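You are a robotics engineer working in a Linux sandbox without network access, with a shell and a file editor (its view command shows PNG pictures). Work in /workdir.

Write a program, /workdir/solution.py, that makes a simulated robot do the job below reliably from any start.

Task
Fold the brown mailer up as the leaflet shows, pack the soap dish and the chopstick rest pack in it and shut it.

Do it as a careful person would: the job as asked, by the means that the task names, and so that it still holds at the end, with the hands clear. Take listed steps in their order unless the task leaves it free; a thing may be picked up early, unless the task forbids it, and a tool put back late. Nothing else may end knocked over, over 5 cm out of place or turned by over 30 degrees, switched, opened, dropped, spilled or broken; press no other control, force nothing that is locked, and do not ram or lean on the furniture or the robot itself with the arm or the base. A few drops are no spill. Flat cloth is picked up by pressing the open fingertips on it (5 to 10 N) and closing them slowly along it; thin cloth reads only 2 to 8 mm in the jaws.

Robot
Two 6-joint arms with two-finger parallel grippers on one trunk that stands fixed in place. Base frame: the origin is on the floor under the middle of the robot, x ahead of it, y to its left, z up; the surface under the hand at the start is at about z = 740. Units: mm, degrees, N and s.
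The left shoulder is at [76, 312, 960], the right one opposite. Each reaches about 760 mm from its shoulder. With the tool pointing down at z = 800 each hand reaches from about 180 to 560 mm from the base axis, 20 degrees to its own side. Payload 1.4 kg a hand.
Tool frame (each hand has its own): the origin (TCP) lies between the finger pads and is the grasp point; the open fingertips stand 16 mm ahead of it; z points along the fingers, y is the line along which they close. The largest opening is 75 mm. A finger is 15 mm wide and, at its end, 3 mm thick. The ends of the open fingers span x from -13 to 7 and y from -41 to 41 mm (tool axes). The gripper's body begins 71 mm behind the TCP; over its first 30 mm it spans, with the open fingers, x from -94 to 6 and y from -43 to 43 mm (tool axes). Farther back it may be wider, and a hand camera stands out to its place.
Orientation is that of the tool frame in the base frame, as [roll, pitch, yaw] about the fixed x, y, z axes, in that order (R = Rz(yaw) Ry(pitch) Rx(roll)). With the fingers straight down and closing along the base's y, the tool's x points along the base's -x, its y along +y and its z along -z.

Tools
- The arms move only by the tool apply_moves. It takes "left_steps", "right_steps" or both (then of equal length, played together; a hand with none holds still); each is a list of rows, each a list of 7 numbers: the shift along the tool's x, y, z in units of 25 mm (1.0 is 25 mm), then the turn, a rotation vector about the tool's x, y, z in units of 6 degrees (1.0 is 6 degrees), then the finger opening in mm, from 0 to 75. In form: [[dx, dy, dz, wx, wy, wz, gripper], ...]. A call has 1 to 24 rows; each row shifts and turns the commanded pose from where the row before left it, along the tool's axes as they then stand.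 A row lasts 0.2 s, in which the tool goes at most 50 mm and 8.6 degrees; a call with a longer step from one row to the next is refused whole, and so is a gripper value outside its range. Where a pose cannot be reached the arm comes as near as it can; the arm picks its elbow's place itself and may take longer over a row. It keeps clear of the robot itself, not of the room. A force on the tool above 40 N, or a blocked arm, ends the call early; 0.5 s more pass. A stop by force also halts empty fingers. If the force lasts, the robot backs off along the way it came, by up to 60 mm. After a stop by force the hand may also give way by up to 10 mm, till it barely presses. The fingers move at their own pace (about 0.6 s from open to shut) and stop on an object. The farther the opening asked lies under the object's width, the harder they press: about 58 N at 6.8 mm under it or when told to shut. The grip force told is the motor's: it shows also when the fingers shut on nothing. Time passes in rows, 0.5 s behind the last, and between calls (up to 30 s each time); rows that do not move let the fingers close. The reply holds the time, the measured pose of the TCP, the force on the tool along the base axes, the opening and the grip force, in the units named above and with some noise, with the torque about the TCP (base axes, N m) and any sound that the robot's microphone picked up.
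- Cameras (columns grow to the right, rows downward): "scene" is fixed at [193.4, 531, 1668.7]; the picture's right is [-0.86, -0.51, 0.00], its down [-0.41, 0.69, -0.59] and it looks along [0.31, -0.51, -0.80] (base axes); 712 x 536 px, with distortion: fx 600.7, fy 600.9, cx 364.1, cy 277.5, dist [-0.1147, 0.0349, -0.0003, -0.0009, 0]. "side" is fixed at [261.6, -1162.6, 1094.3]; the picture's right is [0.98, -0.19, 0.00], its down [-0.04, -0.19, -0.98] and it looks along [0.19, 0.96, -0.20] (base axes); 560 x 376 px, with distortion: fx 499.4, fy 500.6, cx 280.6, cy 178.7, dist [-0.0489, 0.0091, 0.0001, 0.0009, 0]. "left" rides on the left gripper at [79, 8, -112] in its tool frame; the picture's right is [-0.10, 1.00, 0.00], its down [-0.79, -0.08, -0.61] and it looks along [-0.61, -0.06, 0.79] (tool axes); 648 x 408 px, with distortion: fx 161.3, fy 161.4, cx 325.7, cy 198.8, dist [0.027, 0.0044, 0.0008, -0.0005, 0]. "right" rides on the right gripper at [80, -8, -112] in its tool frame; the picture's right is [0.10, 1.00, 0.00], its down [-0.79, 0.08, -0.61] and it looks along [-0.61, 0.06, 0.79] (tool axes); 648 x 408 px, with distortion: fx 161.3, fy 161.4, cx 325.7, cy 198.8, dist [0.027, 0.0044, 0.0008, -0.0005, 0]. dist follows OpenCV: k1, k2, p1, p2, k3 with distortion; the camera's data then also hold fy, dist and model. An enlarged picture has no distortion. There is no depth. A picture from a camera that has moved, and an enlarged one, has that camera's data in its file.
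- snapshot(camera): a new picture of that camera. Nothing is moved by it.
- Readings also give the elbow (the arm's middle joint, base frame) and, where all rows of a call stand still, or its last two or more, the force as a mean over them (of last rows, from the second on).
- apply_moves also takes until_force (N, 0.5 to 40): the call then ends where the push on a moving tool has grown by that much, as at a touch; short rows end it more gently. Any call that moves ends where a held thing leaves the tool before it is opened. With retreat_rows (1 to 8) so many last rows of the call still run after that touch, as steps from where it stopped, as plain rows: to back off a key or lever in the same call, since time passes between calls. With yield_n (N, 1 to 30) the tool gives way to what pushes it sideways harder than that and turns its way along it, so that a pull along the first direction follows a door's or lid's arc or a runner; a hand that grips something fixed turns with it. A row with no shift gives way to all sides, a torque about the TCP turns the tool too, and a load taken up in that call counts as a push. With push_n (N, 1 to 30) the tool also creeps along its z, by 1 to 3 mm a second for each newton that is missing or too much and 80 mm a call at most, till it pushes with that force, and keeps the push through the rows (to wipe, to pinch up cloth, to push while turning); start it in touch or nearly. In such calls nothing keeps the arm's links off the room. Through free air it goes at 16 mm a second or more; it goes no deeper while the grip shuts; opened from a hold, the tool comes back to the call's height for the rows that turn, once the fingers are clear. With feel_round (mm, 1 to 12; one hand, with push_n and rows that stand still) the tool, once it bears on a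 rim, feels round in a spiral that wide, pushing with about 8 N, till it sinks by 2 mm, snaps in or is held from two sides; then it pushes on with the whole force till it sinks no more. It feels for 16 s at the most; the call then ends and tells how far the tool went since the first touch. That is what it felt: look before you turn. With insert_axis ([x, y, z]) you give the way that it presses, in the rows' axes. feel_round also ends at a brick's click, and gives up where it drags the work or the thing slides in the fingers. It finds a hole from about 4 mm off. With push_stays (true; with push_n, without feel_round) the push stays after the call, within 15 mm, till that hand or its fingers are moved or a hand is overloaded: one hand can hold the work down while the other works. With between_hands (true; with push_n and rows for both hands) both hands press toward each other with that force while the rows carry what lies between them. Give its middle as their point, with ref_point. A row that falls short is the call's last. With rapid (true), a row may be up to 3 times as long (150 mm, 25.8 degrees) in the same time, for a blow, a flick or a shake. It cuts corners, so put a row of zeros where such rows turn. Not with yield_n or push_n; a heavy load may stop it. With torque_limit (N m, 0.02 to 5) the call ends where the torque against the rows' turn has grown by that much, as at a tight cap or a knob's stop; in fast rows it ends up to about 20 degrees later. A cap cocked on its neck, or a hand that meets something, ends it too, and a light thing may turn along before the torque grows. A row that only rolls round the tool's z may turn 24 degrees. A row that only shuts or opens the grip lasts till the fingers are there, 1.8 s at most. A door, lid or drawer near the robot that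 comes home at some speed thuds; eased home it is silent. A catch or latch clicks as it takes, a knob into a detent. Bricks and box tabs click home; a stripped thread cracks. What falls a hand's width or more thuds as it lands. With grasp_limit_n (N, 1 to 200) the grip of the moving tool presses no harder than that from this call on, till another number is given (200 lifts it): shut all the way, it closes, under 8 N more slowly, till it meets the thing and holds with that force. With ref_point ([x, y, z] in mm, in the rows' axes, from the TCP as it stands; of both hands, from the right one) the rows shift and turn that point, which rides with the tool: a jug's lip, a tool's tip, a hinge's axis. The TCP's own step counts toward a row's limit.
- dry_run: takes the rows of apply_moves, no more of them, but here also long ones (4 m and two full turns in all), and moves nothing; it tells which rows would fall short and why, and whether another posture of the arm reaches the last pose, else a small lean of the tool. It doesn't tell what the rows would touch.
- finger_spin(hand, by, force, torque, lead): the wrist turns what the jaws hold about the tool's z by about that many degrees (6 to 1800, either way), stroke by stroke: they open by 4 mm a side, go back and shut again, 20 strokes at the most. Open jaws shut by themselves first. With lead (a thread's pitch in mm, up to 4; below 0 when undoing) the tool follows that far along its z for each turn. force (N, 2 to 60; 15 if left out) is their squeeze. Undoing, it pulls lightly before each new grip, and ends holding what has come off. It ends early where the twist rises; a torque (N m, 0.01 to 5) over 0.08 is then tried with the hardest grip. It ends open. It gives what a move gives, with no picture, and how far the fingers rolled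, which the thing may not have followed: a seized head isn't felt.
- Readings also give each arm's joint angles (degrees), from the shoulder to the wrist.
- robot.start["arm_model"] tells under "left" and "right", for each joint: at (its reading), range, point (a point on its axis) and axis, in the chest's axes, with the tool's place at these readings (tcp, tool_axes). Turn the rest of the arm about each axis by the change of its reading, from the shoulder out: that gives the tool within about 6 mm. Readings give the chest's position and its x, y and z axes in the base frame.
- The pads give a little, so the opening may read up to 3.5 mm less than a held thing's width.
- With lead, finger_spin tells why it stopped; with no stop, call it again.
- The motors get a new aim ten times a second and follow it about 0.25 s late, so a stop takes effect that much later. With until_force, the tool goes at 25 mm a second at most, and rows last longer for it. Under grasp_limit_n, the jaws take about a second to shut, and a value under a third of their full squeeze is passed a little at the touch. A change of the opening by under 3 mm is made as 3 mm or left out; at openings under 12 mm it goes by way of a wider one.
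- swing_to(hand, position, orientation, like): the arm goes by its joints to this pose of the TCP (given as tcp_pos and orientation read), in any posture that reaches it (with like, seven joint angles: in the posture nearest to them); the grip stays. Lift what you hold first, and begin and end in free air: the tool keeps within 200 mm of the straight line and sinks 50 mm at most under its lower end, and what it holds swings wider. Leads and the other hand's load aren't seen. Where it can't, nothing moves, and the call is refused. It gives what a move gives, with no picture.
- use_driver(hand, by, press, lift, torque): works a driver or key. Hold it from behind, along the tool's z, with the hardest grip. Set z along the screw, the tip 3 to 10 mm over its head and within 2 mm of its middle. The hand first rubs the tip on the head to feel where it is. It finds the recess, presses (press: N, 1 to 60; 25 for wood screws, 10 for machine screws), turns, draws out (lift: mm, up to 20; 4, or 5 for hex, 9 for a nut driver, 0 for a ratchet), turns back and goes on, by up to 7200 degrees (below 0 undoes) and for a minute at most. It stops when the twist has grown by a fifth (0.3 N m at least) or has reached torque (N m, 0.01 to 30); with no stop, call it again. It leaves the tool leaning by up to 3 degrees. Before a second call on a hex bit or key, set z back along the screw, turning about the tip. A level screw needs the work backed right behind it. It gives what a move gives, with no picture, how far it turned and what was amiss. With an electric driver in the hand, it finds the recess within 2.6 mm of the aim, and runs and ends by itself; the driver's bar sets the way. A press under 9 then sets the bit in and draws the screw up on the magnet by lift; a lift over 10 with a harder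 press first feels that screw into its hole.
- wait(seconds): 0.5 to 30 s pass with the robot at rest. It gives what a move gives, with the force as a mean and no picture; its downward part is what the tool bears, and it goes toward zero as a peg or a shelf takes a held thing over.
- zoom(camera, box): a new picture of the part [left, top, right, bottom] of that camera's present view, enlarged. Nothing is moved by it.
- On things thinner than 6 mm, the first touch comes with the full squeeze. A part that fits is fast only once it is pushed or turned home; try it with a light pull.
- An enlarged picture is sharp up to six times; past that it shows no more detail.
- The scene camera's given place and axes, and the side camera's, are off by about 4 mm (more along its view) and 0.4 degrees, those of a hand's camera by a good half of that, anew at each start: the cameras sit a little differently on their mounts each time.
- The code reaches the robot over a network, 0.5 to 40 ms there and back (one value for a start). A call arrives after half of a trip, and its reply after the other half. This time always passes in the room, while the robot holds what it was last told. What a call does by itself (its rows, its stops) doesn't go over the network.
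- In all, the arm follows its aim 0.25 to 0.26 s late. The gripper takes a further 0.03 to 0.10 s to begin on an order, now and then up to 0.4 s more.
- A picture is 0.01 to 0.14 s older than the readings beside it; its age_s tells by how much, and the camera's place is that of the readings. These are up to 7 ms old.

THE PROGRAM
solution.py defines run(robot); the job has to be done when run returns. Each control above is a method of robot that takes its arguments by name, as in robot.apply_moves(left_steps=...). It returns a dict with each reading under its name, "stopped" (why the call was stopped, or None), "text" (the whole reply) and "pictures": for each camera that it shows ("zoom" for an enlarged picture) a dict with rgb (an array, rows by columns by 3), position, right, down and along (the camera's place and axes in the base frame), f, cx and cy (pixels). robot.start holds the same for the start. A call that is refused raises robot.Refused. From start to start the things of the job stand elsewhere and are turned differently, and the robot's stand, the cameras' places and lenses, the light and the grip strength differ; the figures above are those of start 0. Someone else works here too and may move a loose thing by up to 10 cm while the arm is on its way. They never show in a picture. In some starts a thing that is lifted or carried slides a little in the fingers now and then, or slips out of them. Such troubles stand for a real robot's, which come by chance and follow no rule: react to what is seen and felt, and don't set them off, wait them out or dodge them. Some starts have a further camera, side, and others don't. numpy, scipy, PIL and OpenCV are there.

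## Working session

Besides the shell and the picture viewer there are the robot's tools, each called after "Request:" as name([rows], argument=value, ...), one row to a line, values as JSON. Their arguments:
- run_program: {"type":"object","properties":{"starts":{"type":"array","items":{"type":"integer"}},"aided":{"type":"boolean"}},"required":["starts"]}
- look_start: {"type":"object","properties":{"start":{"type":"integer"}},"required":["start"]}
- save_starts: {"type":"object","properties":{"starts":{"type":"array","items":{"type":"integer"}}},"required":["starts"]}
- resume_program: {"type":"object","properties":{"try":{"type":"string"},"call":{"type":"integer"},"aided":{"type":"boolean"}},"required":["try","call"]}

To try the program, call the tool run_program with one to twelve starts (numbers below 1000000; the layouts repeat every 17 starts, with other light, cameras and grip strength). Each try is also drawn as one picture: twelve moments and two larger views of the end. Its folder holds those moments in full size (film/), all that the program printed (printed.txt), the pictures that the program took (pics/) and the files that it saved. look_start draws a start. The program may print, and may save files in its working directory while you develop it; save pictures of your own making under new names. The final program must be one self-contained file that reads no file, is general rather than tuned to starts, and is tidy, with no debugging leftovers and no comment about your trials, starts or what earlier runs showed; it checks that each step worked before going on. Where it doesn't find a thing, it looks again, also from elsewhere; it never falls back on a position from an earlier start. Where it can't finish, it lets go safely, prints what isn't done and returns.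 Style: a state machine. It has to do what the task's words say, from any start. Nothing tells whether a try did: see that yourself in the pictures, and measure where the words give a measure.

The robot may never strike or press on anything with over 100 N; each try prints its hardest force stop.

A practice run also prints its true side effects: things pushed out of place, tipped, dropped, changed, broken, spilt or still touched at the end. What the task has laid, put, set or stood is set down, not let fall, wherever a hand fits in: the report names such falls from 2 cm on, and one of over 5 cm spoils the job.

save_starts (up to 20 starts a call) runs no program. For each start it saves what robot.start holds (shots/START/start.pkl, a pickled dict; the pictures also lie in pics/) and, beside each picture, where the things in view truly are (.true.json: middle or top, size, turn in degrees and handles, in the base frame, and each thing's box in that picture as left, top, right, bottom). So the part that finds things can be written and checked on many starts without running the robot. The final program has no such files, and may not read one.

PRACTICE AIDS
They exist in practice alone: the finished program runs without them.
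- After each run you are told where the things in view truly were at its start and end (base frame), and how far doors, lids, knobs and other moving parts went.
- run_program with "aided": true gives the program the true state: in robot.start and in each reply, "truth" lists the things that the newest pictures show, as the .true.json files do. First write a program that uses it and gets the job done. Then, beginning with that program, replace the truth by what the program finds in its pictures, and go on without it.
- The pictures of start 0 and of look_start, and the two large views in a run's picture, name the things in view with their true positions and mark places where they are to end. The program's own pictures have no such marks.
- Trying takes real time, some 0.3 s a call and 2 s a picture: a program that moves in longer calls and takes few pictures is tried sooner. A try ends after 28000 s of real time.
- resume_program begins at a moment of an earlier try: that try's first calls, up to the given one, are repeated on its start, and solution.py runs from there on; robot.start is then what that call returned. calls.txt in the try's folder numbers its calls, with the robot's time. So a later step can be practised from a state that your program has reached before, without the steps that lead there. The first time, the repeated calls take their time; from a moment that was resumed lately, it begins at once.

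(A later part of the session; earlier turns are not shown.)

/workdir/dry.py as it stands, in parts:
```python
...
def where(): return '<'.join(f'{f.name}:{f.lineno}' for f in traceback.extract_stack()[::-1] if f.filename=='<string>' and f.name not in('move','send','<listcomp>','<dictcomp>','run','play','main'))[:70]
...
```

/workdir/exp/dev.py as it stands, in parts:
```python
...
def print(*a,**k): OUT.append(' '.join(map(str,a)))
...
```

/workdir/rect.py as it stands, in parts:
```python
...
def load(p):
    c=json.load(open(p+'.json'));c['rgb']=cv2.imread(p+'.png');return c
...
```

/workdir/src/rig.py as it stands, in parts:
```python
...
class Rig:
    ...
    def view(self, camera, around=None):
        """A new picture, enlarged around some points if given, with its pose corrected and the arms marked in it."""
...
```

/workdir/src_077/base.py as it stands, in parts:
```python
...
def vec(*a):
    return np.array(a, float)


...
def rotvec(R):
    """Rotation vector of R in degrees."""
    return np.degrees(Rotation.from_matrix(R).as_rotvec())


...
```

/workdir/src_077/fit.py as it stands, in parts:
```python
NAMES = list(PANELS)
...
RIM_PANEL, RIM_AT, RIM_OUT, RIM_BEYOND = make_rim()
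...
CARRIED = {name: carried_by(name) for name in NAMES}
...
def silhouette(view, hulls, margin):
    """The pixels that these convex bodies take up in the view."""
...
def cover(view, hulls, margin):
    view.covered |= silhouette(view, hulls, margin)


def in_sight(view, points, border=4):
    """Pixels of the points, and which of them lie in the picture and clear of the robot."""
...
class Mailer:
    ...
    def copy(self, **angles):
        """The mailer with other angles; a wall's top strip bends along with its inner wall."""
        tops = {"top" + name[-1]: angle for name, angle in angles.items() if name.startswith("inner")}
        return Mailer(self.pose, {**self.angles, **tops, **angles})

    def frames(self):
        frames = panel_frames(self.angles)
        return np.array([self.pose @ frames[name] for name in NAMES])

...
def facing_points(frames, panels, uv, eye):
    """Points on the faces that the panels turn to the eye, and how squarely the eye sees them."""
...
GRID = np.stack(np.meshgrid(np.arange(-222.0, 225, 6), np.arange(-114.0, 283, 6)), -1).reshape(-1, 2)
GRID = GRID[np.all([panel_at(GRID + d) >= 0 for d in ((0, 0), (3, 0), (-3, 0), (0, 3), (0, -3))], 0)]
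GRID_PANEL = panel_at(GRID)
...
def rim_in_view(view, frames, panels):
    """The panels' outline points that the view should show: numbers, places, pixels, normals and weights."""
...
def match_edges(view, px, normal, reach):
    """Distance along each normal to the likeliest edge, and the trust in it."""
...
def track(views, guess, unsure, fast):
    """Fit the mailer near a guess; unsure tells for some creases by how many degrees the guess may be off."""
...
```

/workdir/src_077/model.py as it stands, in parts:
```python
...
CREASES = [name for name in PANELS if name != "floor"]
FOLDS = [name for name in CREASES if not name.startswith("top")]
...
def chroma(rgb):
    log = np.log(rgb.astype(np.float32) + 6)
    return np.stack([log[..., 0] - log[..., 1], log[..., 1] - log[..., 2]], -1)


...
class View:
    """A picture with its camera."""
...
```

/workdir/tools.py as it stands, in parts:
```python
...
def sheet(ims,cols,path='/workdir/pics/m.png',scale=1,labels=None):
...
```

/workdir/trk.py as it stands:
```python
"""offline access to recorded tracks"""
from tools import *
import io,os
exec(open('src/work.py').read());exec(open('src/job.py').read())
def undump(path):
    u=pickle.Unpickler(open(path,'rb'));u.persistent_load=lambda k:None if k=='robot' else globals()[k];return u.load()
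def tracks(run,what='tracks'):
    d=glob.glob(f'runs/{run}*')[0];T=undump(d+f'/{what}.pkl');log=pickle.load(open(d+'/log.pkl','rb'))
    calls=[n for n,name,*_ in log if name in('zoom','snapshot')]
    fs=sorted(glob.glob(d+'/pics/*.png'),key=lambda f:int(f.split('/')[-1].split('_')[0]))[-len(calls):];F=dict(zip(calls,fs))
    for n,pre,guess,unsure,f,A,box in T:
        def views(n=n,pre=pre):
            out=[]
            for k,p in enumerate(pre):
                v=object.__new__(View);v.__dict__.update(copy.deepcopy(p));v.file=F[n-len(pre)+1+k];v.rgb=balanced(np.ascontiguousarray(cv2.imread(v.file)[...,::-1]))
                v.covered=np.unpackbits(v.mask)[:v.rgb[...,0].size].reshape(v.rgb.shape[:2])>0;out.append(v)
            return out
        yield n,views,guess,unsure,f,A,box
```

```bash
cd /workdir && ./o 078_start6 206 275 220; cat > t26.py <<'E'
from trk import *
import sys
run=sys.argv[1];lo,hi=map(int,sys.argv[2:4])
for n,views,guess,unsure,f,A,box in tracks(run):
    if lo<=n<=hi:
        bad={k:(round(f.angles[k]),round(a)) for k,a in A.items() if abs(f.angles[k]-a)>6}
        print(n,unsure,'q%.2f s%.0f found %.0f'%(f.quality,f.support,sum(f.found.values())),bad,{k:(round(f.found[k]),round(f.sought[k])) for k in FOLDS if f.found[k]<.5*f.sought[k]})
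E
python3 t26.py 078_start6 228 256
```

```text
[206] q.87.85.87.87.87 396,-44,-4 front=12
==raise_walls 206
[232] q.75.26 395,-36,-6 back=90 front=89 beL=-34 feL=-16 lid=-25 beR=-34 feR=-16 tuck=27
==place_box 232
[238] q.72.73.76.75 395,-36,-6 BAD outerL:96/-0
[244] q.76.76.80.81.78 404,-12,-62 back=87 BAD outerL:182/0
[255] q.85.84 415,3,-87 BAD outerL:182/0
==lift_side 255
[270] q.84.75.85.85 415,6,-88 innerR=16
==fold_ears 270
[275] q.83 415,6,-88 BAD outerL:182/0
232 {'front': 10, 'back': 10, 'lid': 6, 'tuck': 8, 'front_earR': 12, 'back_earR': 12, 'front_earL': 12, 'back_earL': 12} q0.75 s626 found 569 {} {}
232 {} q0.26 s-73 found 228 {'back': (0, 90), 'front': (11, 89), 'back_earL': (0, -34), 'front_earL': (0, -16), 'lid': (-1, -25), 'back_earR': (0, -34), 'front_earR': (0, -16), 'tuck': (34, 27)} {'front': (24, 83), 'back': (0, 8), 'lid': (1, 11), 'tuck': (12, 78), 'front_earR': (20, 46), 'back_earR': (0, 21), 'outerR': (8, 23), 'wingR': (1, 70), 'front_earL': (15, 72), 'back_earL': (7, 72), 'outerL': (24, 71), 'innerL': (49, 100), 'wingL': (12, 83)}
238 {} q0.72 s1027 found 738 {} {'outerR': (9, 23), 'innerR': (36, 87), 'outerL': (16, 42), 'innerL': (0, 66)}
238 {'innerR': 8, 'outerL': 8, 'innerL': 8} q0.73 s1036 found 749 {} {'outerR': (9, 23), 'innerR': (38, 87), 'outerL': (17, 43), 'innerL': (0, 66)}
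238 {'innerR': 30, 'outerL': 30, 'innerL': 30} q0.76 s1054 found 743 {'outerL': (15, 0)} {'outerR': (9, 23), 'innerR': (36, 87), 'outerL': (10, 28), 'innerL': (7, 42)}
238 {'innerR': 40, 'outerL': 40, 'innerL': 40} q0.75 s1045 found 757 {'outerL': (96, 0)} {'outerR': (9, 23), 'innerR': (41, 86), 'innerL': (22, 87)}
244 {'front': 5} q0.76 s989 found 871 {'outerL': (97, 0)} {'outerL': (27, 63), 'innerL': (13, 114)}
244 {} q0.76 s999 found 884 {'outerL': (97, 0)} {'outerL': (28, 62), 'innerL': (18, 113)}
244 {'innerL': 8} q0.80 s1047 found 915 {'outerL': (97, 0)} {'outerL': (27, 84), 'innerL': (15, 74)}
244 {'outerL': 30, 'innerL': 30} q0.81 s1058 found 920 {'outerL': (100, 0)} {'outerL': (23, 71), 'innerL': (15, 74)}
244 {'outerL': 40, 'innerL': 40} q0.78 s1061 found 969 {'outerL': (182, 0)} {'outerL': (45, 101), 'innerL': (47, 101)}
250 {} q0.81 s1113 found 966 {'outerL': (182, 0)} {}
255 {'front': 5} q0.85 s1193 found 949 {'outerL': (182, 0)} {}
255 {} q0.84 s1171 found 902 {'outerL': (182, 0)} {'outerL': (27, 56)}
```

```bash
cd /workdir && grep -n "def " tools.py && cat > t27.py <<'E'
from trk import *
import sys
run=sys.argv[1];N=int(sys.argv[2]);k=int(sys.argv[3]) if len(sys.argv)>3 else 0
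L=[t for t in tracks(run) if t[0]==N]
n,views,guess,unsure,f,A,box=L[k]
V=views();m=track(V,guess,unsure,{});ims=[]
for v in V:
    im=v.rgb.copy();im[v.covered]=im[v.covered]//2+np.array([0,0,90],np.uint8)
    index,_,px,normal,share=rim_in_view(v,m.frames(),CARRIED['floor'])
    if len(index):
        gap,trust=match_edges(v,px,normal,3)
        for p,g,t in zip(px,gap,trust): cv2.circle(im,tuple(p.round().astype(int).tolist()),2,(0,255,0) if t>.3 and abs(g)<1.5 else (255,0,0),-1)
    ims.append(cv2.resize(im,(560,400)))
sheet(ims,2,labels=[v.name for v in V])
E
python3 t27.py 078_start6 238
```

```text
6:def draw(view,B,angles,s=1,col=(255,0,255)):
16:def sheet(ims,cols,path='/workdir/pics/m.png',scale=1,labels=None):
25:def read_pose(r,h):
28:    def __init__(s,n): s.start=pickle.load(open(f'/workdir/shots/{n}/start.pkl','rb'))
29:    def snapshot(s,camera): return s.start
30:def truth(n):
```

View /workdir/pics/m.png

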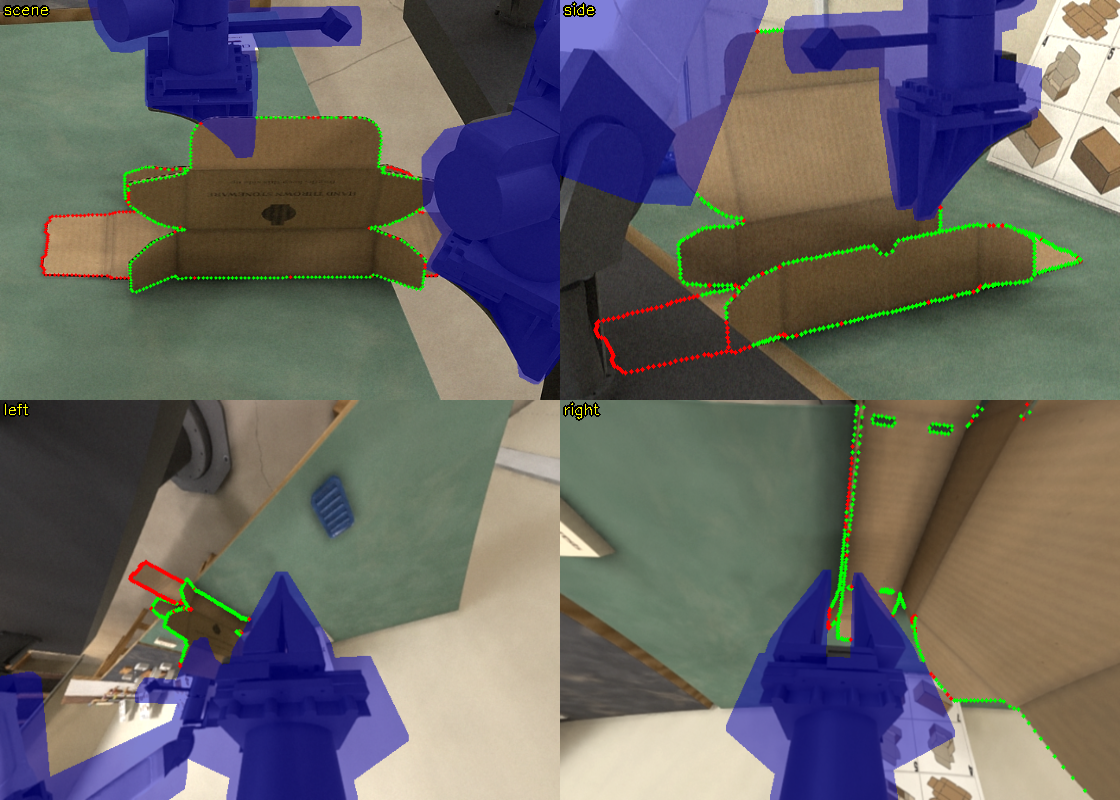

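```bash
cd /workdir && cat > t28.py <<'E'
from trk import *
L=[t for t in tracks('078_start6') if t[0]==238]
V=L[0][1]()
ims=[cv2.resize(V[1].rgb[int(V[1].size[1]*.5):,:int(V[1].size[0]*.5)],(480,330),interpolation=cv2.INTER_CUBIC),cv2.resize(V[2].rgb[140:240,130:275],(480,330),interpolation=cv2.INTER_CUBIC)]
sheet(ims,2);print([v.pose[:3,3].round() for v in V],[v.file for v in V])
E
python3 t28.py
```

```text
[array([ 631., 1114., 1600.]), array([ -23., -716., 1062.]), array([ 213.,  468., 1033.]), array([ 335., -102.,  955.])] ['runs/078_start6/pics/264_zoom.png', 'runs/078_start6/pics/265_zoom.png', 'runs/078_start6/pics/266_left.png', 'runs/078_start6/pics/267_right.png']
```

View /workdir/pics/m.png

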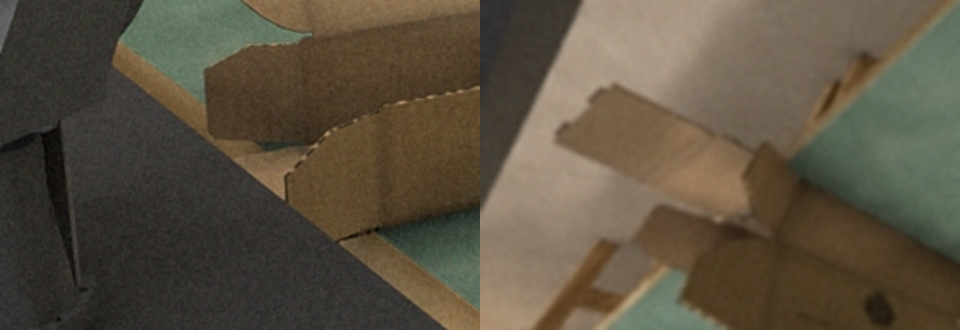

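```bash
cd /workdir && cat src/rig.py
```

```text
TIP = frame(None, (0, 0, 16))
DOWN = np.diag([-1.0, 1.0, -1.0])
GIVE = np.degrees(1 / vec(80, 80, 80, 20, 20, 20))    # degrees that each joint yields to one N m
DRAG = vec(0.15, 0.45, 0.5, 0.3, 0.15, 0.25)          # degrees that each joint trails by friction
MIDDLE = vec(30, 40, 100, 50, 90, 0)                  # the joints' readings in the middle of the work
PLATE = (160, 845)                                    # the front and the top of the robot's base plate

# Balls round the hand's camera, the wrist and the fingers' roots, from the fingertips.
BULGES = vec((86, 0, -136, 18), (-44, 0, -182, 45), (-90, 58, -82, 8), (-90, -58, -82, 8))


class Trouble(Exception):
    """A step did not work."""


class Aim:
    """A pose for the fingertips, with the opening and the force and torque (N mm) that they are to exert there."""

    def __init__(self, pose, grip=None, force=(0, 0, 0), torque=(0, 0, 0), pace=30.0):
        self.pose, self.grip, self.pace = pose, grip, pace
        self.force, self.torque = np.array(force, float), np.array(torque, float)


def attitude(heading, lean=0.0, roll=0.0, sway=0.0):
    """Tool axes: fingers down, rolled about themselves, tips leaning ahead (and swayed left), then headed."""
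    return rot(Z, heading) @ rot(X, sway) @ rot(Y, -lean) @ rot(Z, roll) @ DOWN


def pad_at(R, point, width, facing):
    """The fingertips' pose that puts the end of one pad, the one that faces this way, at the point."""
    return frame(R, point + np.sign(R[:, 1] @ facing) * R[:, 1] * width / 2)


def rod(a, b, radius):
    along = unit(b - a)
    across = unit(np.cross(along, X if abs(along[0]) < 0.8 else Y))
    return np.array([end + rot(along, turn) @ across * radius for end in (a, b) for turn in range(0, 360, 45)])


def clearance(pose, width, points):
    """Roughly how far the nearest of these points lies outside a hand."""
    x, y, z = apply(inv(pose), points).T
    depths, half = (0, 16, 58, 78, 112, 113), width / 2
    body = np.max([z, -260 - z, x - 7, -x - np.interp(-z, depths, (6, 13, 46, 94, 94, 77)),
                   np.abs(y) - np.interp(-z, depths, (half + 3, half + 7, half + 21, max(half + 27, 45), 45, 33))], 0)
    camera = np.linalg.norm([x - x.clip(0, 86), y, z + 136], axis=0) - 20
    return np.minimum(body, camera).min(initial=99)


class Arm:
    """One arm: its readings, its calibration, and the rows that take its fingertips along a path."""

    def __init__(self, start, hand):
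        self.hand = hand
        self.kin = Kinematics(start, hand)
        self.side = self.kin.side
        self.bias, self.gain, self.mount, self.footing = np.zeros((4, 6))
        self.stand, self.foot, self.limits = np.eye(4), apply(self.kin.chest, self.kin.base), self.kin.range
        self.obstacles = np.zeros((0, 3))
        self.read(start)
        self.rest()
        self.camera = inv(self.reading) @ View(start["pictures"][hand]).pose

    def read(self, reply):
        R = Rotation.from_euler("xyz", reply[self.hand + "_orientation"], degrees=True).as_matrix()
        self.reading = self.stand @ frame(R, reply[self.hand + "_tcp_pos"])
        self.q = self.kin.solve(self.reading)[0]
        self.force = np.array(reply[self.hand + "_ft_force"], float)
        self.width = float(np.clip(reply[self.hand + "_grip_width"], 0, 75))

    def rest(self):
        """Take the measured pose as the commanded one, as the robot does after a stop."""
        self.command, self.q_aim, self.trim = self.reading.copy(), self.q.copy(), np.zeros(6)
        self.aim = Aim(self.tip, self.width)

    def correct(self, shift=(0, 0, 0)):
        """Take the arm to stand where the calibration found it, and further off by this shift."""
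        stand = shifted(twist(self.foot, self.footing), shift)
        change, self.stand, self.kin.range = stand @ inv(self.stand), stand, self.limits + self.bias[:, None]
        self.kin.chest, self.reading, self.command, self.aim.pose = change @ [self.kin.chest, self.reading, self.command, self.aim.pose]

    def error(self, q):
        """How far the joints truly are from their readings."""
        return self.bias + self.gain * (q - MIDDLE) / 100

    def eye(self, q):
        """The true pose of the hand's camera at these readings."""
        return self.kin.chain(q + self.error(q))[0] @ twist(self.camera[:3, 3], self.mount) @ self.camera

    @property
    def tool(self):
        return self.kin.chain(self.q + self.error(self.q))[0]

    @property
    def tip(self):
        return self.tool @ TIP

    def room(self, poses):
        """Degrees left to the nearest joint limit, or to the robot's base plate, in the worst of these fingertip poses."""
        poses = np.array(poses)
        x, _, z, _ = np.moveaxis(poses @ np.c_[BULGES[:, :3], np.ones(len(BULGES))].T, 1, 0)
        gaps = np.hypot(np.maximum(x - PLATE[0], 0), np.maximum(z - PLATE[1], 0)) - BULGES[:, 3]
        return float(min(self.kin.solve(poses @ inv(TIP))[1].min(), (gaps.min() - 15) / 3))

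    def bearing(self, point):
        """Heading and distance of a point from the arm's base."""
        x, y, _ = point - apply(self.kin.chest, self.kin.base)
        return atan2(y, x), math.hypot(x, y)

    def hulls(self):
        """Convex bodies that enclose the arm."""
        tool, points, axes = self.kin.chain(self.q + self.error(self.q))
        links = [rod(points[1], points[2], 50), rod(points[2], points[3], 62), rod(points[3], points[5], 45),
                 rod(points[4] + 55 * axes[4], points[4] - 55 * axes[4], 38)]
        return [apply(tool, hull) for hull in hand_hulls(self.width)] + links

    def row(self, aim):
        """The row that leads to this aim, allowing for the joints' friction and softness."""
        q = self.kin.solve(aim.pose @ inv(TIP))[0]
        q = q - self.error(q)
        step = q - self.q_aim
        self.trim += (DRAG * np.sign(step) - self.trim) * (1 - np.exp(-np.abs(step) / 0.3))
        _, points, axes = self.kin.chain(q)
        torque = np.einsum("ni,ni->n", np.cross(aim.pose[:3, 3] - points, aim.force) + aim.torque, axes) / 1000
        command = self.kin.chain(q + self.trim + GIVE * torque)[0]
        change = inv(self.command) @ command
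        excess = max(np.linalg.norm(change[:3, 3]) / 49, np.linalg.norm(rotvec(change[:3, :3])) / 8.5, 1.0)
        command = blend(self.command, command, 1 / excess)
        change = inv(self.command) @ command
        self.command, self.q_aim, self.aim = command, q, aim
        return [float(x) for x in (*change[:3, 3] / 25, *rotvec(change[:3, :3]) / 6, np.clip(aim.grip, 0, 75))]

    def spread(self, aims):
        """Fill in the aims so that each is one row from the last."""
        out, last = [], self.aim
        for aim in aims:
            grip = last.grip if aim.grip is None else aim.grip
            push = np.linalg.norm(aim.force - last.force)
            turn = np.linalg.norm(rotvec(last.pose[:3, :3].T @ aim.pose[:3, :3]))
            count = max(1, math.ceil(max(np.linalg.norm(aim.pose[:3, 3] - last.pose[:3, 3]) / aim.pace,
                                         (turn + push) / 6.0, push / 3.0) - 1e-6))
            out += [Aim(blend(last.pose, aim.pose, s), grip, last.force + s * (aim.force - last.force),
                        last.torque + s * (aim.torque - last.torque)) for s in np.arange(1, count + 1) / count]
            last = out[-1]
        return out

    def route(self, goal, grip=None, height=0.0):
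        """Aims that lead to the goal over the obstacles, at no less than this height, turning the way that the joints allow."""
        best, width = (-np.inf, None), max(self.aim.grip, grip or 0)
        for level in TABLE + height + np.arange(0, 181, 30):
            ends = [shifted(T, max(0.0, level - T[2, 3]) * Z) for T in (self.aim.pose, goal)]
            a, b = self.kin.solve(np.array(ends) @ inv(TIP))[0]
            count = math.ceil(max(np.abs(b - a).max() / 11, np.linalg.norm(ends[1][:3, 3] - ends[0][:3, 3]) / 40, 1))
            poses = []
            for s in np.arange(1, count) / count:
                swung = self.kin.chain(a + s * (b - a))[0] @ TIP
                straight = frame(swung[:3, :3], blend(*ends, s)[:3, 3])
                poses.append(straight if self.room([straight]) > 3 else swung)
            poses = [ends[0], *poses, ends[1]]
            room = self.room(poses[int(level <= self.aim.pose[2, 3]):])
            score = min(*(clearance(T, width, self.obstacles) for T in poses), 12) + 100 * min(room, 1)
            best = max(best, (score, poses), key=lambda option: option[0])
            if score == 112:
                break
        return [Aim(best[1][0]), *(Aim(T, grip, pace=40) for T in best[1][1:]), Aim(goal, grip)]


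class Rig:
    """The robot with both arms and its cameras."""

    def __init__(self, robot):
        self.robot = robot
        self.arms = {hand: Arm(robot.start, hand) for hand in HANDS}
        self.fixed = {name: View(picture) for name, picture in robot.start["pictures"].items() if name not in HANDS}
        self.calibrated = False
        self.heard = ""

    def send(self, rows, squeeze):
        """Play rows. If the call ends early because the jaws lose touch with what they held, tells in which row."""
        options = {"grasp_limit_n": squeeze} if squeeze else {}
        reply = self.robot.apply_moves(**{hand + "_steps": steps for hand, steps in rows.items()}, **options)
        for arm in self.arms.values():
            arm.read(reply)
            if "now the measured one" in reply["text"]:
                arm.rest()
        self.heard += reply["text"]
        let_go = re.search(r"row (\d+).*left the tool", reply["stopped"] or "")
        if let_go:
            return int(let_go[1])
        if reply["stopped"] or "out of reach" in reply["text"]:
            raise Trouble(reply["stopped"] or "a pose was out of reach")
        return None

    def move(self, paths, squeeze=None):
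        """Play a list of aims for each of the given arms, together; squeeze limits the grip force from now on."""
        paths = {arm: arm.spread(aims) for arm, aims in paths.items()}
        for arm, path in paths.items():
            if arm.room([aim.pose for aim in path]) < min(0.0, arm.room([arm.aim.pose]) - 1):
                raise Trouble(f"the {arm.hand} hand cannot reach {np.round(path[-1].pose[:3, 3])}")
        standing = {arm: [arm.aim] for arm in self.arms.values()}
        done, count = 0, max(map(len, paths.values()))
        while done < count:
            rows = range(done, min(done + 24, count))
            cut = self.send({arm.hand: [arm.row(path[min(i, len(path) - 1)]) for i in rows] for arm, path in paths.items()}, squeeze)
            done += cut or len(rows)
            if cut:
                paths, count = {**standing, **paths}, max(count, done + 1)

    def settle(self, *arms):
        """In free air, nudge the joints until the readings are at the aim."""
        for _ in range(3):
            rows = {}
            for arm in arms:
                miss, aim = np.linalg.norm(arm.tip[:3, 3] - arm.aim.pose[:3, 3]), arm.aim
                if miss > 14:
                    arm.rest()
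                elif miss > 1.2:
                    arm.trim += 0.6 * np.clip(arm.q_aim - arm.q, -1, 1)
                if miss > 1.2:
                    rows[arm.hand] = [arm.row(aim)]
            if not rows:
                break
            self.send(rows, None)

    def land(self, arm, pose, across):
        """Set the fingertips down on a narrow top, again and again until they meet its middle; returns the aim that does it."""
        aim = pose
        for _ in range(5):
            self.move({arm: [*[Aim(shifted(aim, 10 * Z))] * 2, Aim(aim, force=-6 * Z, pace=4)]})
            miss = (pose - arm.tip)[:3, 3] @ across
            if abs(miss) < 1.5:
                break
            aim = shifted(aim, 0.8 * miss * across)
        return arm.aim.pose

    def view(self, camera, around=None):
        """A new picture, enlarged around some points if given, with its pose corrected and the arms marked in it."""
        if around is None:
            view = View(self.robot.snapshot(camera=camera)["pictures"][camera])
        else:
            whole = self.fixed[camera]
            px = whole.project(around)
            half = whole.size * np.clip((np.ptp(px, axis=0) / whole.size).max() / 2 + 0.03, 0.12, 0.5)
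            middle = np.clip((px.min(0) + px.max(0)) / 2, half, whole.size - half)
            box = [int(x) for x in (*(middle - half), *(middle + half))]
            view = View(self.robot.zoom(camera=camera, box=box)["pictures"]["zoom"])
        view.name = camera
        if camera in HANDS:
            arm = self.arms[camera]
            view.given, view.pivot = arm.eye(arm.q), arm.tip[:3, 3]
            mm, degrees = (1.2, 0.35) if self.calibrated else (8, 4)
            loaded = 1 + np.linalg.norm(arm.aim.force) / 6
            view.doubt = np.diag(np.repeat([mm * loaded, degrees * loaded], 3) ** 2)
        else:
            view.given = twist(view.pivot, self.fixed[camera].offset) @ view.pose
            if self.calibrated:
                view.doubt = np.diag(np.repeat([0.4, 0.02], 3) ** 2)
        view.pose = view.given.copy()
        for arm in self.arms.values():
            stalk = [rod(apply(arm.tool, (0, 0, -124)), apply(arm.tool, (105, 0, -124)), 18)]
            cover(view, arm.hulls()[:-4] if arm.hand == camera else arm.hulls() + stalk, 3)
        return view

    def calibrate(self, sightings, pose):
        """Find the joints' and cameras' errors from views of the flat blank, each fitted to the given pose.

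        A sighting is a fitted view with the joint readings at its time. Returns the blank's corrected pose.
        """
        def take(x):
            parts = iter(x.reshape(-1, 6))
            for arm in self.arms.values():
                arm.bias, arm.gain, arm.mount, arm.footing = itertools.islice(parts, 4)
                arm.correct()
            for whole in self.fixed.values():
                whole.offset = next(parts)
            return twist(pose[:3, 3], next(parts))

        def misfit(x):
            shift, out = take(x), [x / prior]
            for view, q in sightings:
                if view.name in HANDS:
                    camera, centre, scale = self.arms[view.name].eye(q), view.pivot, (0.5, 0.15)
                else:
                    camera, centre, scale = twist(view.pivot, self.fixed[view.name].offset) @ view.given, pose[:3, 3], (0.3, 0.2)
                gap = shift @ view.pose @ inv(camera)
                out.append(np.r_[apply(gap, centre) - centre, rotvec(gap[:3, :3])] / np.repeat(scale, 3))
            return np.concatenate(out)

        arm_prior = [2.5] * 6 + [0.5] * 6 + [2, 2, 2, 0.25, 0.25, 0.25] + [15, 4, 4, 0.3, 0.3, 0.01]
        prior = np.array(arm_prior * 2 + [4, 4, 4, 0.4, 0.4, 0.4] * len(self.fixed) + [30, 30, 1, 0.01, 0.01, 10])
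        x = np.zeros(len(prior))
        J = np.array([misfit(d) for d in np.eye(len(x)) * 0.01]).T * 100 - 100 * misfit(x)[:, None]
        for _ in range(5):
            x = x - np.linalg.lstsq(J, misfit(x), rcond=None)[0]
        self.calibrated = np.sqrt(np.mean(misfit(x)[len(x):] ** 2)) < 2.5
        shift = take(x * self.calibrated)
        for arm in self.arms.values():
            arm.aim = Aim(arm.kin.chain(arm.q_aim + arm.error(arm.q_aim))[0] @ TIP, arm.aim.grip)
        if not self.calibrated:
            raise Trouble("the views of the blank do not agree")
        return shift @ pose
```

```bash
cd /workdir && cat > t29.py <<'E'
from trk import *
ims=[]
B=np.array(list(itertools.product((-120,160),(-430,430),(785,845))),float)
for n,c in ((6,'side'),(6,'scene'),(0,'side'),(0,'scene')):
    v=View(pickle.load(open(f'shots/{n}/start.pkl','rb'))['pictures'][c]);im=np.clip(v.rgb*1.5,0,255).astype(np.uint8)
    m=silhouette(v,[B],0).astype(np.uint8);cv2.drawContours(im,cv2.findContours(m,0,1)[0],-1,(255,0,0),1)
    ims.append(cv2.resize(im,(440,310)))
sheet(ims,2)
for n in range(17):
    p=pickle.load(open(f'shots/{n}/start.pkl','rb'))['pictures'];print(n,*[np.round(p[c]['position']).astype(int).tolist() for c in ('scene','side') if c in p],end='; ')
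E
python3 t29.py
```

```text
0 [193, 531, 1669] [262, -1163, 1094]; 1 [232, -519, 1664] [4, -1171, 1181]; 2 [647, -562, 1350] [46, -957, 1325]; 3 [96, 720, 1546] [90, 1307, 1253]; 4 [94, -933, 1520] [109, 858, 1170]; 5 [99, -514, 1674] [180, 726, 1172]; 6 [631, 1110, 1599] [-23, -715, 1062]; 7 [323, -619, 1438] [244, 837, 1162]; 8 [766, 497, 1583] [126, -897, 1262]; 9 [267, -578, 1666] [-137, 1609, 1366]; 10 [263, -796, 1447] [-518, -1300, 1511]; 11 [50, 892, 1694] [-4, -1211, 1217]; 12 [560, 808, 1395] [76, -719, 1257]; 13 [-29, -1043, 1604] [137, 1173, 1200]; 14 [176, 527, 1657] [-53, 797, 1072]; 15 [271, 654, 1484] [163, -830, 1150]; 16 [-83, -951, 1628] [-231, -1489, 1380]; 
```

View /workdir/pics/m.png

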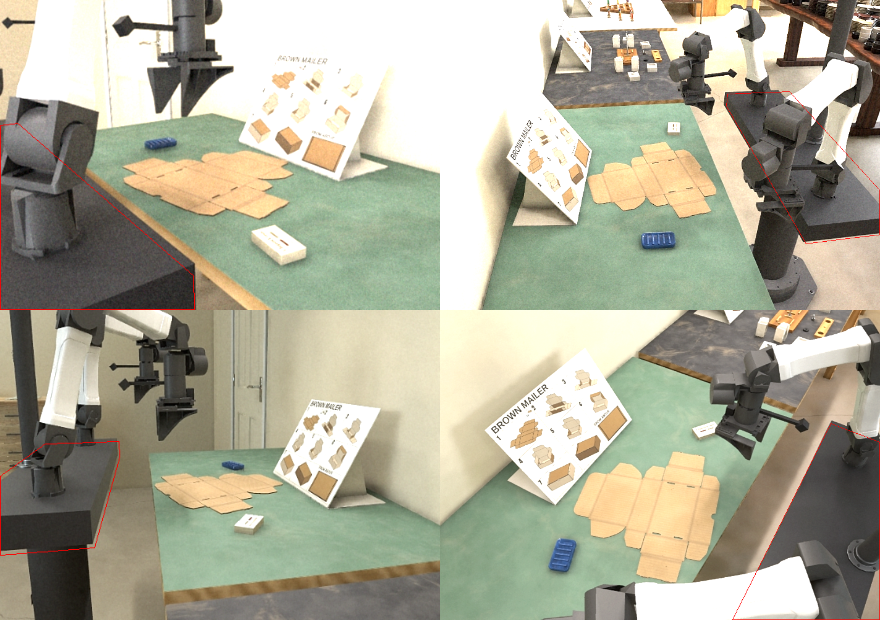

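```bash
cd /workdir && cat > t30.py <<'E'
import trk
from trk import *
import sys,tools
B=np.array(list(itertools.product((-120,160),(-430,430),(785,845))),float)
G=track.__globals__
def mk(pct,two):
  def learn(view, mailer):
    smooth = cv2.GaussianBlur(view.rgb.astype(np.float32), (0, 0), 0.7)
    tint, light = chroma(smooth), smooth.mean(2)
    px, ok = in_sight(view, facing_points(mailer.frames(), GRID_PANEL, GRID, view.pose[:3, 3])[0])
    ij = px[ok].round().astype(int)
    tints, lights = tint[ij[:, 1], ij[:, 0]], light[ij[:, 1], ij[:, 0]]
    brown = (tints[:, 0] > 0.04) & (tints[:, 1] > 0.17) & (lights > 35)
    centre, level = vec(0.19, 0.3), 135.0
    if brown.sum() > 20:
        centre, level = np.median(tints[brown], 0), np.percentile(lights[brown], 75)
        ST.append((view.name,*centre,level))
    def near(c):
        d = tint - c
        d = np.where(d > 0, d / 2, d)
        return np.sum(d*d,-1)
    dd=np.minimum(near(centre),near(vec(*two))) if two else near(centre)
    view.card = (np.exp(-(dd / 0.13 ** 2) ** 2) * np.clip(light / level * 8 - 1.2, 0, 1)).astype(np.float32)
    view.tone = (np.sqrt(smooth / level)).astype(np.float32)
  return learn
ST=[]
if sys.argv[1]=='stat':
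  for run in sorted(glob.glob('runs/078*')):
    seen=set();rows=[]
    for n,views,guess,unsure,f,A,box in tracks(run[5:]):
        if n in seen: continue
        seen.add(n)
        if len(seen)%6!=1: continue
        ST.clear()
        for v in views(): mk(50,None)(v,f)
        rows+=[(f.angles['back']>45,*s) for s in ST]
    for up in (0,1):
        print(run[9:],up,*[f"{c[:2]} "+'/'.join(' '.join(f'{x*100:.0f}' for x in np.percentile([r[k] for r in rows if r[0]==up and r[1]==c],(0,50,100) if up else (50,))) for k in (2,3))+' |' for c in ('scene','side','left','right') if any(r[1]==c and r[0]==up for r in rows)])
E
python3 t30.py stat
```

```text
start11 0 sc 19/31 | si 18/31 | le 19/31 | ri 19/30 |
start11 1 sc 17 19 22/26 28 33 | si 19 21 21/31 35 37 | le 19 20 21/30 33 36 | ri 20 20 22/31 34 36 |
start13 0 sc 19/30 | si 19/30 | le 19/29 | ri 19/31 |
start13 1 sc 16 20 20/27 33 35 | si 17 19 23/29 31 39 | le 19 20 22/31 34 43 | ri 16 19 22/28 35 37 |
start16 0 sc 19/31 | si 19/30 | le 20/30 | ri 19/30 |
start16 1 sc 18 21 23/28 39 43 | si 20 21 23/33 40 40 | le 18 21 22/30 34 37 | ri 17 20 21/31 37 41 |
start6 0 sc 21/31 | si 20/30 | le 21/30 | ri 22/31 |
start6 1 sc 19 20 23/29 31 33 | si 20 21 23/34 36 39 | le 21 21 23/30 34 38 | ri 21 22 24/32 36 39 |
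start7 0 sc 19/30 | si 20/30 | le 19/29 | ri 18/30 |
start7 1 sc 19 21 23/29 31 36 | si 20 20 22/31 35 42 | le 18 19 20/29 34 38 | ri 18 19 20/31 35 39 |
start9 0 sc 18/30 | si 18/30 | le 20/31 | ri 20/29 |
start9 1 sc 18 20 21/28 31 35 | si 19 21 23/30 34 40 | le 20 22 24/30 33 44 | ri 18 21 22/30 34 41 |
```

```bash
cd /workdir && cat > t28.py <<'E'
from trk import *
import sys
L=[t for t in tracks(sys.argv[1]) if t[0]==int(sys.argv[2])]
n,views,guess,unsure,f,A,box=L[0]
V=views();m=track(V,guess,unsure,{})
print(m.pose[:3,3].round(1),rotvec(m.pose[:3,:3]).round(1),box,{k:(round(m.angles[k]),round(a)) for k,a in A.items() if abs(m.angles[k]-a)>1})
for v in V:
    index,_,px,normal,share=rim_in_view(v,m.frames(),CARRIED['floor'])
    gap,trust=match_edges(v,px,normal,5);print(v.name,v.offset.round(1),end=' ')
    for nm in ('innerL','innerR'):
        for d in ((0,1),(0,-1),(1,0),(-1,0)):
            s=(RIM_PANEL[index]==NAMES.index(nm))&(RIM_OUT[index]@d>.9)
            if s.any(): print(nm[-1],d,'%.1f/%.1f'%(np.median(gap[s]),np.median(trust[s])),end=' ')
    print()
E
python3 t28.py 078_start6 238;python3 t28.py 078_start6 232;python3 t28.py 078_start6 206
```

```text
[395.5 -37.2 740.5] [ 0.1 -0.1 -6.4] {'name': 'brown mailer', 'centre': [395.0, -36.0, 742.0], 'size': [196.0, 115.0, 3.0], 'yaw': -6.0, 'tilt': 0, 'foot_top_z': [740.0, 743.0]} {'front': (91, 89), 'front_earL': (-14, -16), 'front_earR': (-18, -16)}
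scene [ 0.   0.  -0.1  0.  -0.   0. ] R (0, 1) 1.7/0.1 R (0, -1) 0.6/0.0 R (1, 0) 0.1/0.1 
side [-0.2  0.  -0.  -0.   0.   0. ] L (0, 1) -0.9/0.0 L (0, -1) 0.4/0.0 L (-1, 0) 0.9/0.0 R (0, 1) 0.7/0.9 R (0, -1) 0.0/0.8 R (1, 0) 0.3/0.8 
left [ 0.4 -0.2  0.7 -0.5 -0.   0.1] L (0, 1) 1.0/0.1 L (0, -1) -0.6/0.0 L (-1, 0) -0.9/0.0 R (0, -1) -1.5/1.0 
right [ 0.7 -0.2 -0.1  0.1  0.2 -0.1] R (0, -1) 0.3/1.0 R (1, 0) -0.6/1.0 
[395.3 -37.8 740.4] [ 0.1 -0.  -6.2] {'name': 'brown mailer', 'centre': [395.0, -36.0, 742.0], 'size': [196.0, 115.0, 3.0], 'yaw': -6.0, 'tilt': 0, 'foot_top_z': [740.0, 743.0]} {'back': (92, 90), 'front': (92, 89), 'back_earL': (-33, -34), 'front_earL': (-13, -16), 'lid': (-26, -25), 'front_earR': (-19, -16)}
scene [ 0.  -0.  -0.2  0.  -0.   0. ] L (0, 1) -0.0/1.0 L (0, -1) -0.2/1.0 L (-1, 0) 0.1/1.0 R (0, 1) 0.0/1.0 R (0, -1) 0.0/1.0 R (1, 0) 0.1/1.0 
side [-0.2  0.  -0.1 -0.   0.   0. ] L (0, 1) 0.5/0.0 L (0, -1) -2.2/0.0 L (-1, 0) -0.7/0.0 
left [-0.2 -0.4 -0.1  0.  -0.  -0. ] 
right [ 1.6  0.1  1.1  0.2 -0.1 -0.4] L (0, 1) -0.4/0.1 
[396.1 -46.5 740.3] [ 0.1  0.  -4. ] {'name': 'brown mailer', 'centre': [396.0, -44.0, 742.0], 'size': [196.0, 115.0, 3.0], 'yaw': -4.0, 'tilt': 0, 'foot_top_z': [740.0, 743.0]} {'innerL': (-3, 0)}
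scene [ 0.1 -0.   0.  -0.  -0.   0. ] L (0, -1) 0.0/1.0 R (0, 1) 0.1/1.0 R (0, -1) 0.1/1.0 R (1, 0) 0.3/1.0 
side [-0.1 -0.1 -0.1  0.  -0.   0. ] L (0, 1) -0.9/0.0 L (0, -1) -0.4/0.0 L (-1, 0) -1.5/0.0 R (0, 1) 0.1/1.0 R (0, -1) -0.0/1.0 R (1, 0) -0.0/1.0 
left [ 0.  -0.   0.3 -0.5  0.2  0.2] L (0, 1) 1.0/1.0 L (0, -1) -0.3/1.0 L (-1, 0) 0.0/1.0 R (0, 1) -0.5/0.8 R (1, 0) 0.1/0.8 
right [-0.3  1.7  0.4 -0.4  0.4  0.2] R (0, -1) 0.4/1.0 R (1, 0) -0.1/1.0 
```

```bash
cd /workdir && cat >> t30.py <<'E'
if sys.argv[1]=='one':
    n,views,guess,unsure,f,A,box=[t for t in tracks('078_start6') if t[0]==238][0]
    for v in views():
        ST.clear();mk(50,None)(v,f)
        px,ok=in_sight(v,facing_points(f.frames(),GRID_PANEL,GRID,v.pose[:3,3])[0]);ok&=np.isin(GRID_PANEL,[NAMES.index('innerL'),NAMES.index('innerR')])
        ij=px[ok].round().astype(int);print(ST,np.median(chroma(v.rgb[ij[:,1],ij[:,0]]),0)*100)
if sys.argv[1]=='cmp':
  variants={'old':(mk(50,None),0),'slab':(mk(50,None),1),'two':(mk(50,(0.18,0.28)),1)}
  for run in sys.argv[2:]:
    seen=set();R={k:[] for k in variants}
    for n,views,guess,unsure,f,A,box in tracks(run):
        if n in seen: continue
        seen.add(n)
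        if len(seen)%3!=1 or (run.endswith('t6') and n>240) or f.quality<.5: continue
        fast={k:90. for k in CREASES if guess.angles[k]==90. and f.angles[k]==90.}
        for k,(fn,slab) in variants.items():
            G['learn_card']=fn;V=views()
            if slab: [cover(v,[B],3) for v in V]
            m=track(V,guess,unsure,fast)
            e=[abs(m.angles[c]-a) for c,a in A.items() if c not in fast and not c.startswith(('top','inner'))]
            R[k].append((m.quality,np.mean(e),max(e)>4,np.linalg.norm(m.pose[:2,3]-box['centre'][:2])))
    print(run,len(R['old']),*[f'{k} q{np.mean([r[0] for r in v]):.3f} min{min(r[0] for r in v):.2f} e{np.mean([r[1] for r in v]):.2f} n{sum(r[2] for r in v)} p{np.mean([r[3] for r in v]):.2f} |' for k,v in R.items()],flush=True)
E
python3 t30.py one; (OMP_NUM_THREADS=1 python3 t30.py cmp 078_start6 078_start7 078_start9 & OMP_NUM_THREADS=1 python3 t30.py cmp 078_start11 078_start13 078_start16; wait)
```

```text
[('scene', np.float32(0.23085785), np.float32(0.47151327), np.float32(68.166))] [19.7 30.8]
[('side', np.float32(0.21281838), np.float32(0.39318502), np.float32(107.4039))] [16.  21.1]
[('left', np.float32(0.2342093), np.float32(0.45442462), np.float32(62.346928))] [20.5 28.4]
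[('right', np.float32(0.2090826), np.float32(0.31066942), np.float32(112.18414))] [21.1 31.2]
078_start6 7 old q0.901 min0.81 e0.24 n0 p2.71 | slab q0.938 min0.87 e0.24 n0 p2.71 | two q0.939 min0.86 e0.24 n0 p2.71 |
078_start11 24 old q0.882 min0.75 e0.65 n1 p3.04 | slab q0.887 min0.75 e0.65 n1 p3.04 | two q0.889 min0.74 e0.64 n1 p2.97 |
078_start7 24 old q0.866 min0.75 e0.59 n1 p2.55 | slab q0.866 min0.75 e0.59 n1 p2.55 | two q0.871 min0.77 e0.59 n1 p2.55 |
078_start13 26 old q0.864 min0.73 e0.58 n0 p2.12 | slab q0.873 min0.73 e0.58 n0 p2.12 | two q0.892 min0.77 e0.58 n0 p2.16 |
078_start9 25 old q0.877 min0.80 e0.57 n0 p2.56 | slab q0.883 min0.80 e0.57 n0 p2.56 | two q0.888 min0.80 e0.58 n0 p2.56 |
078_start16 28 old q0.829 min0.69 e0.53 n0 p3.38 | slab q0.858 min0.69 e0.53 n0 p3.38 | two q0.869 min0.69 e0.55 n1 p3.40 |
```

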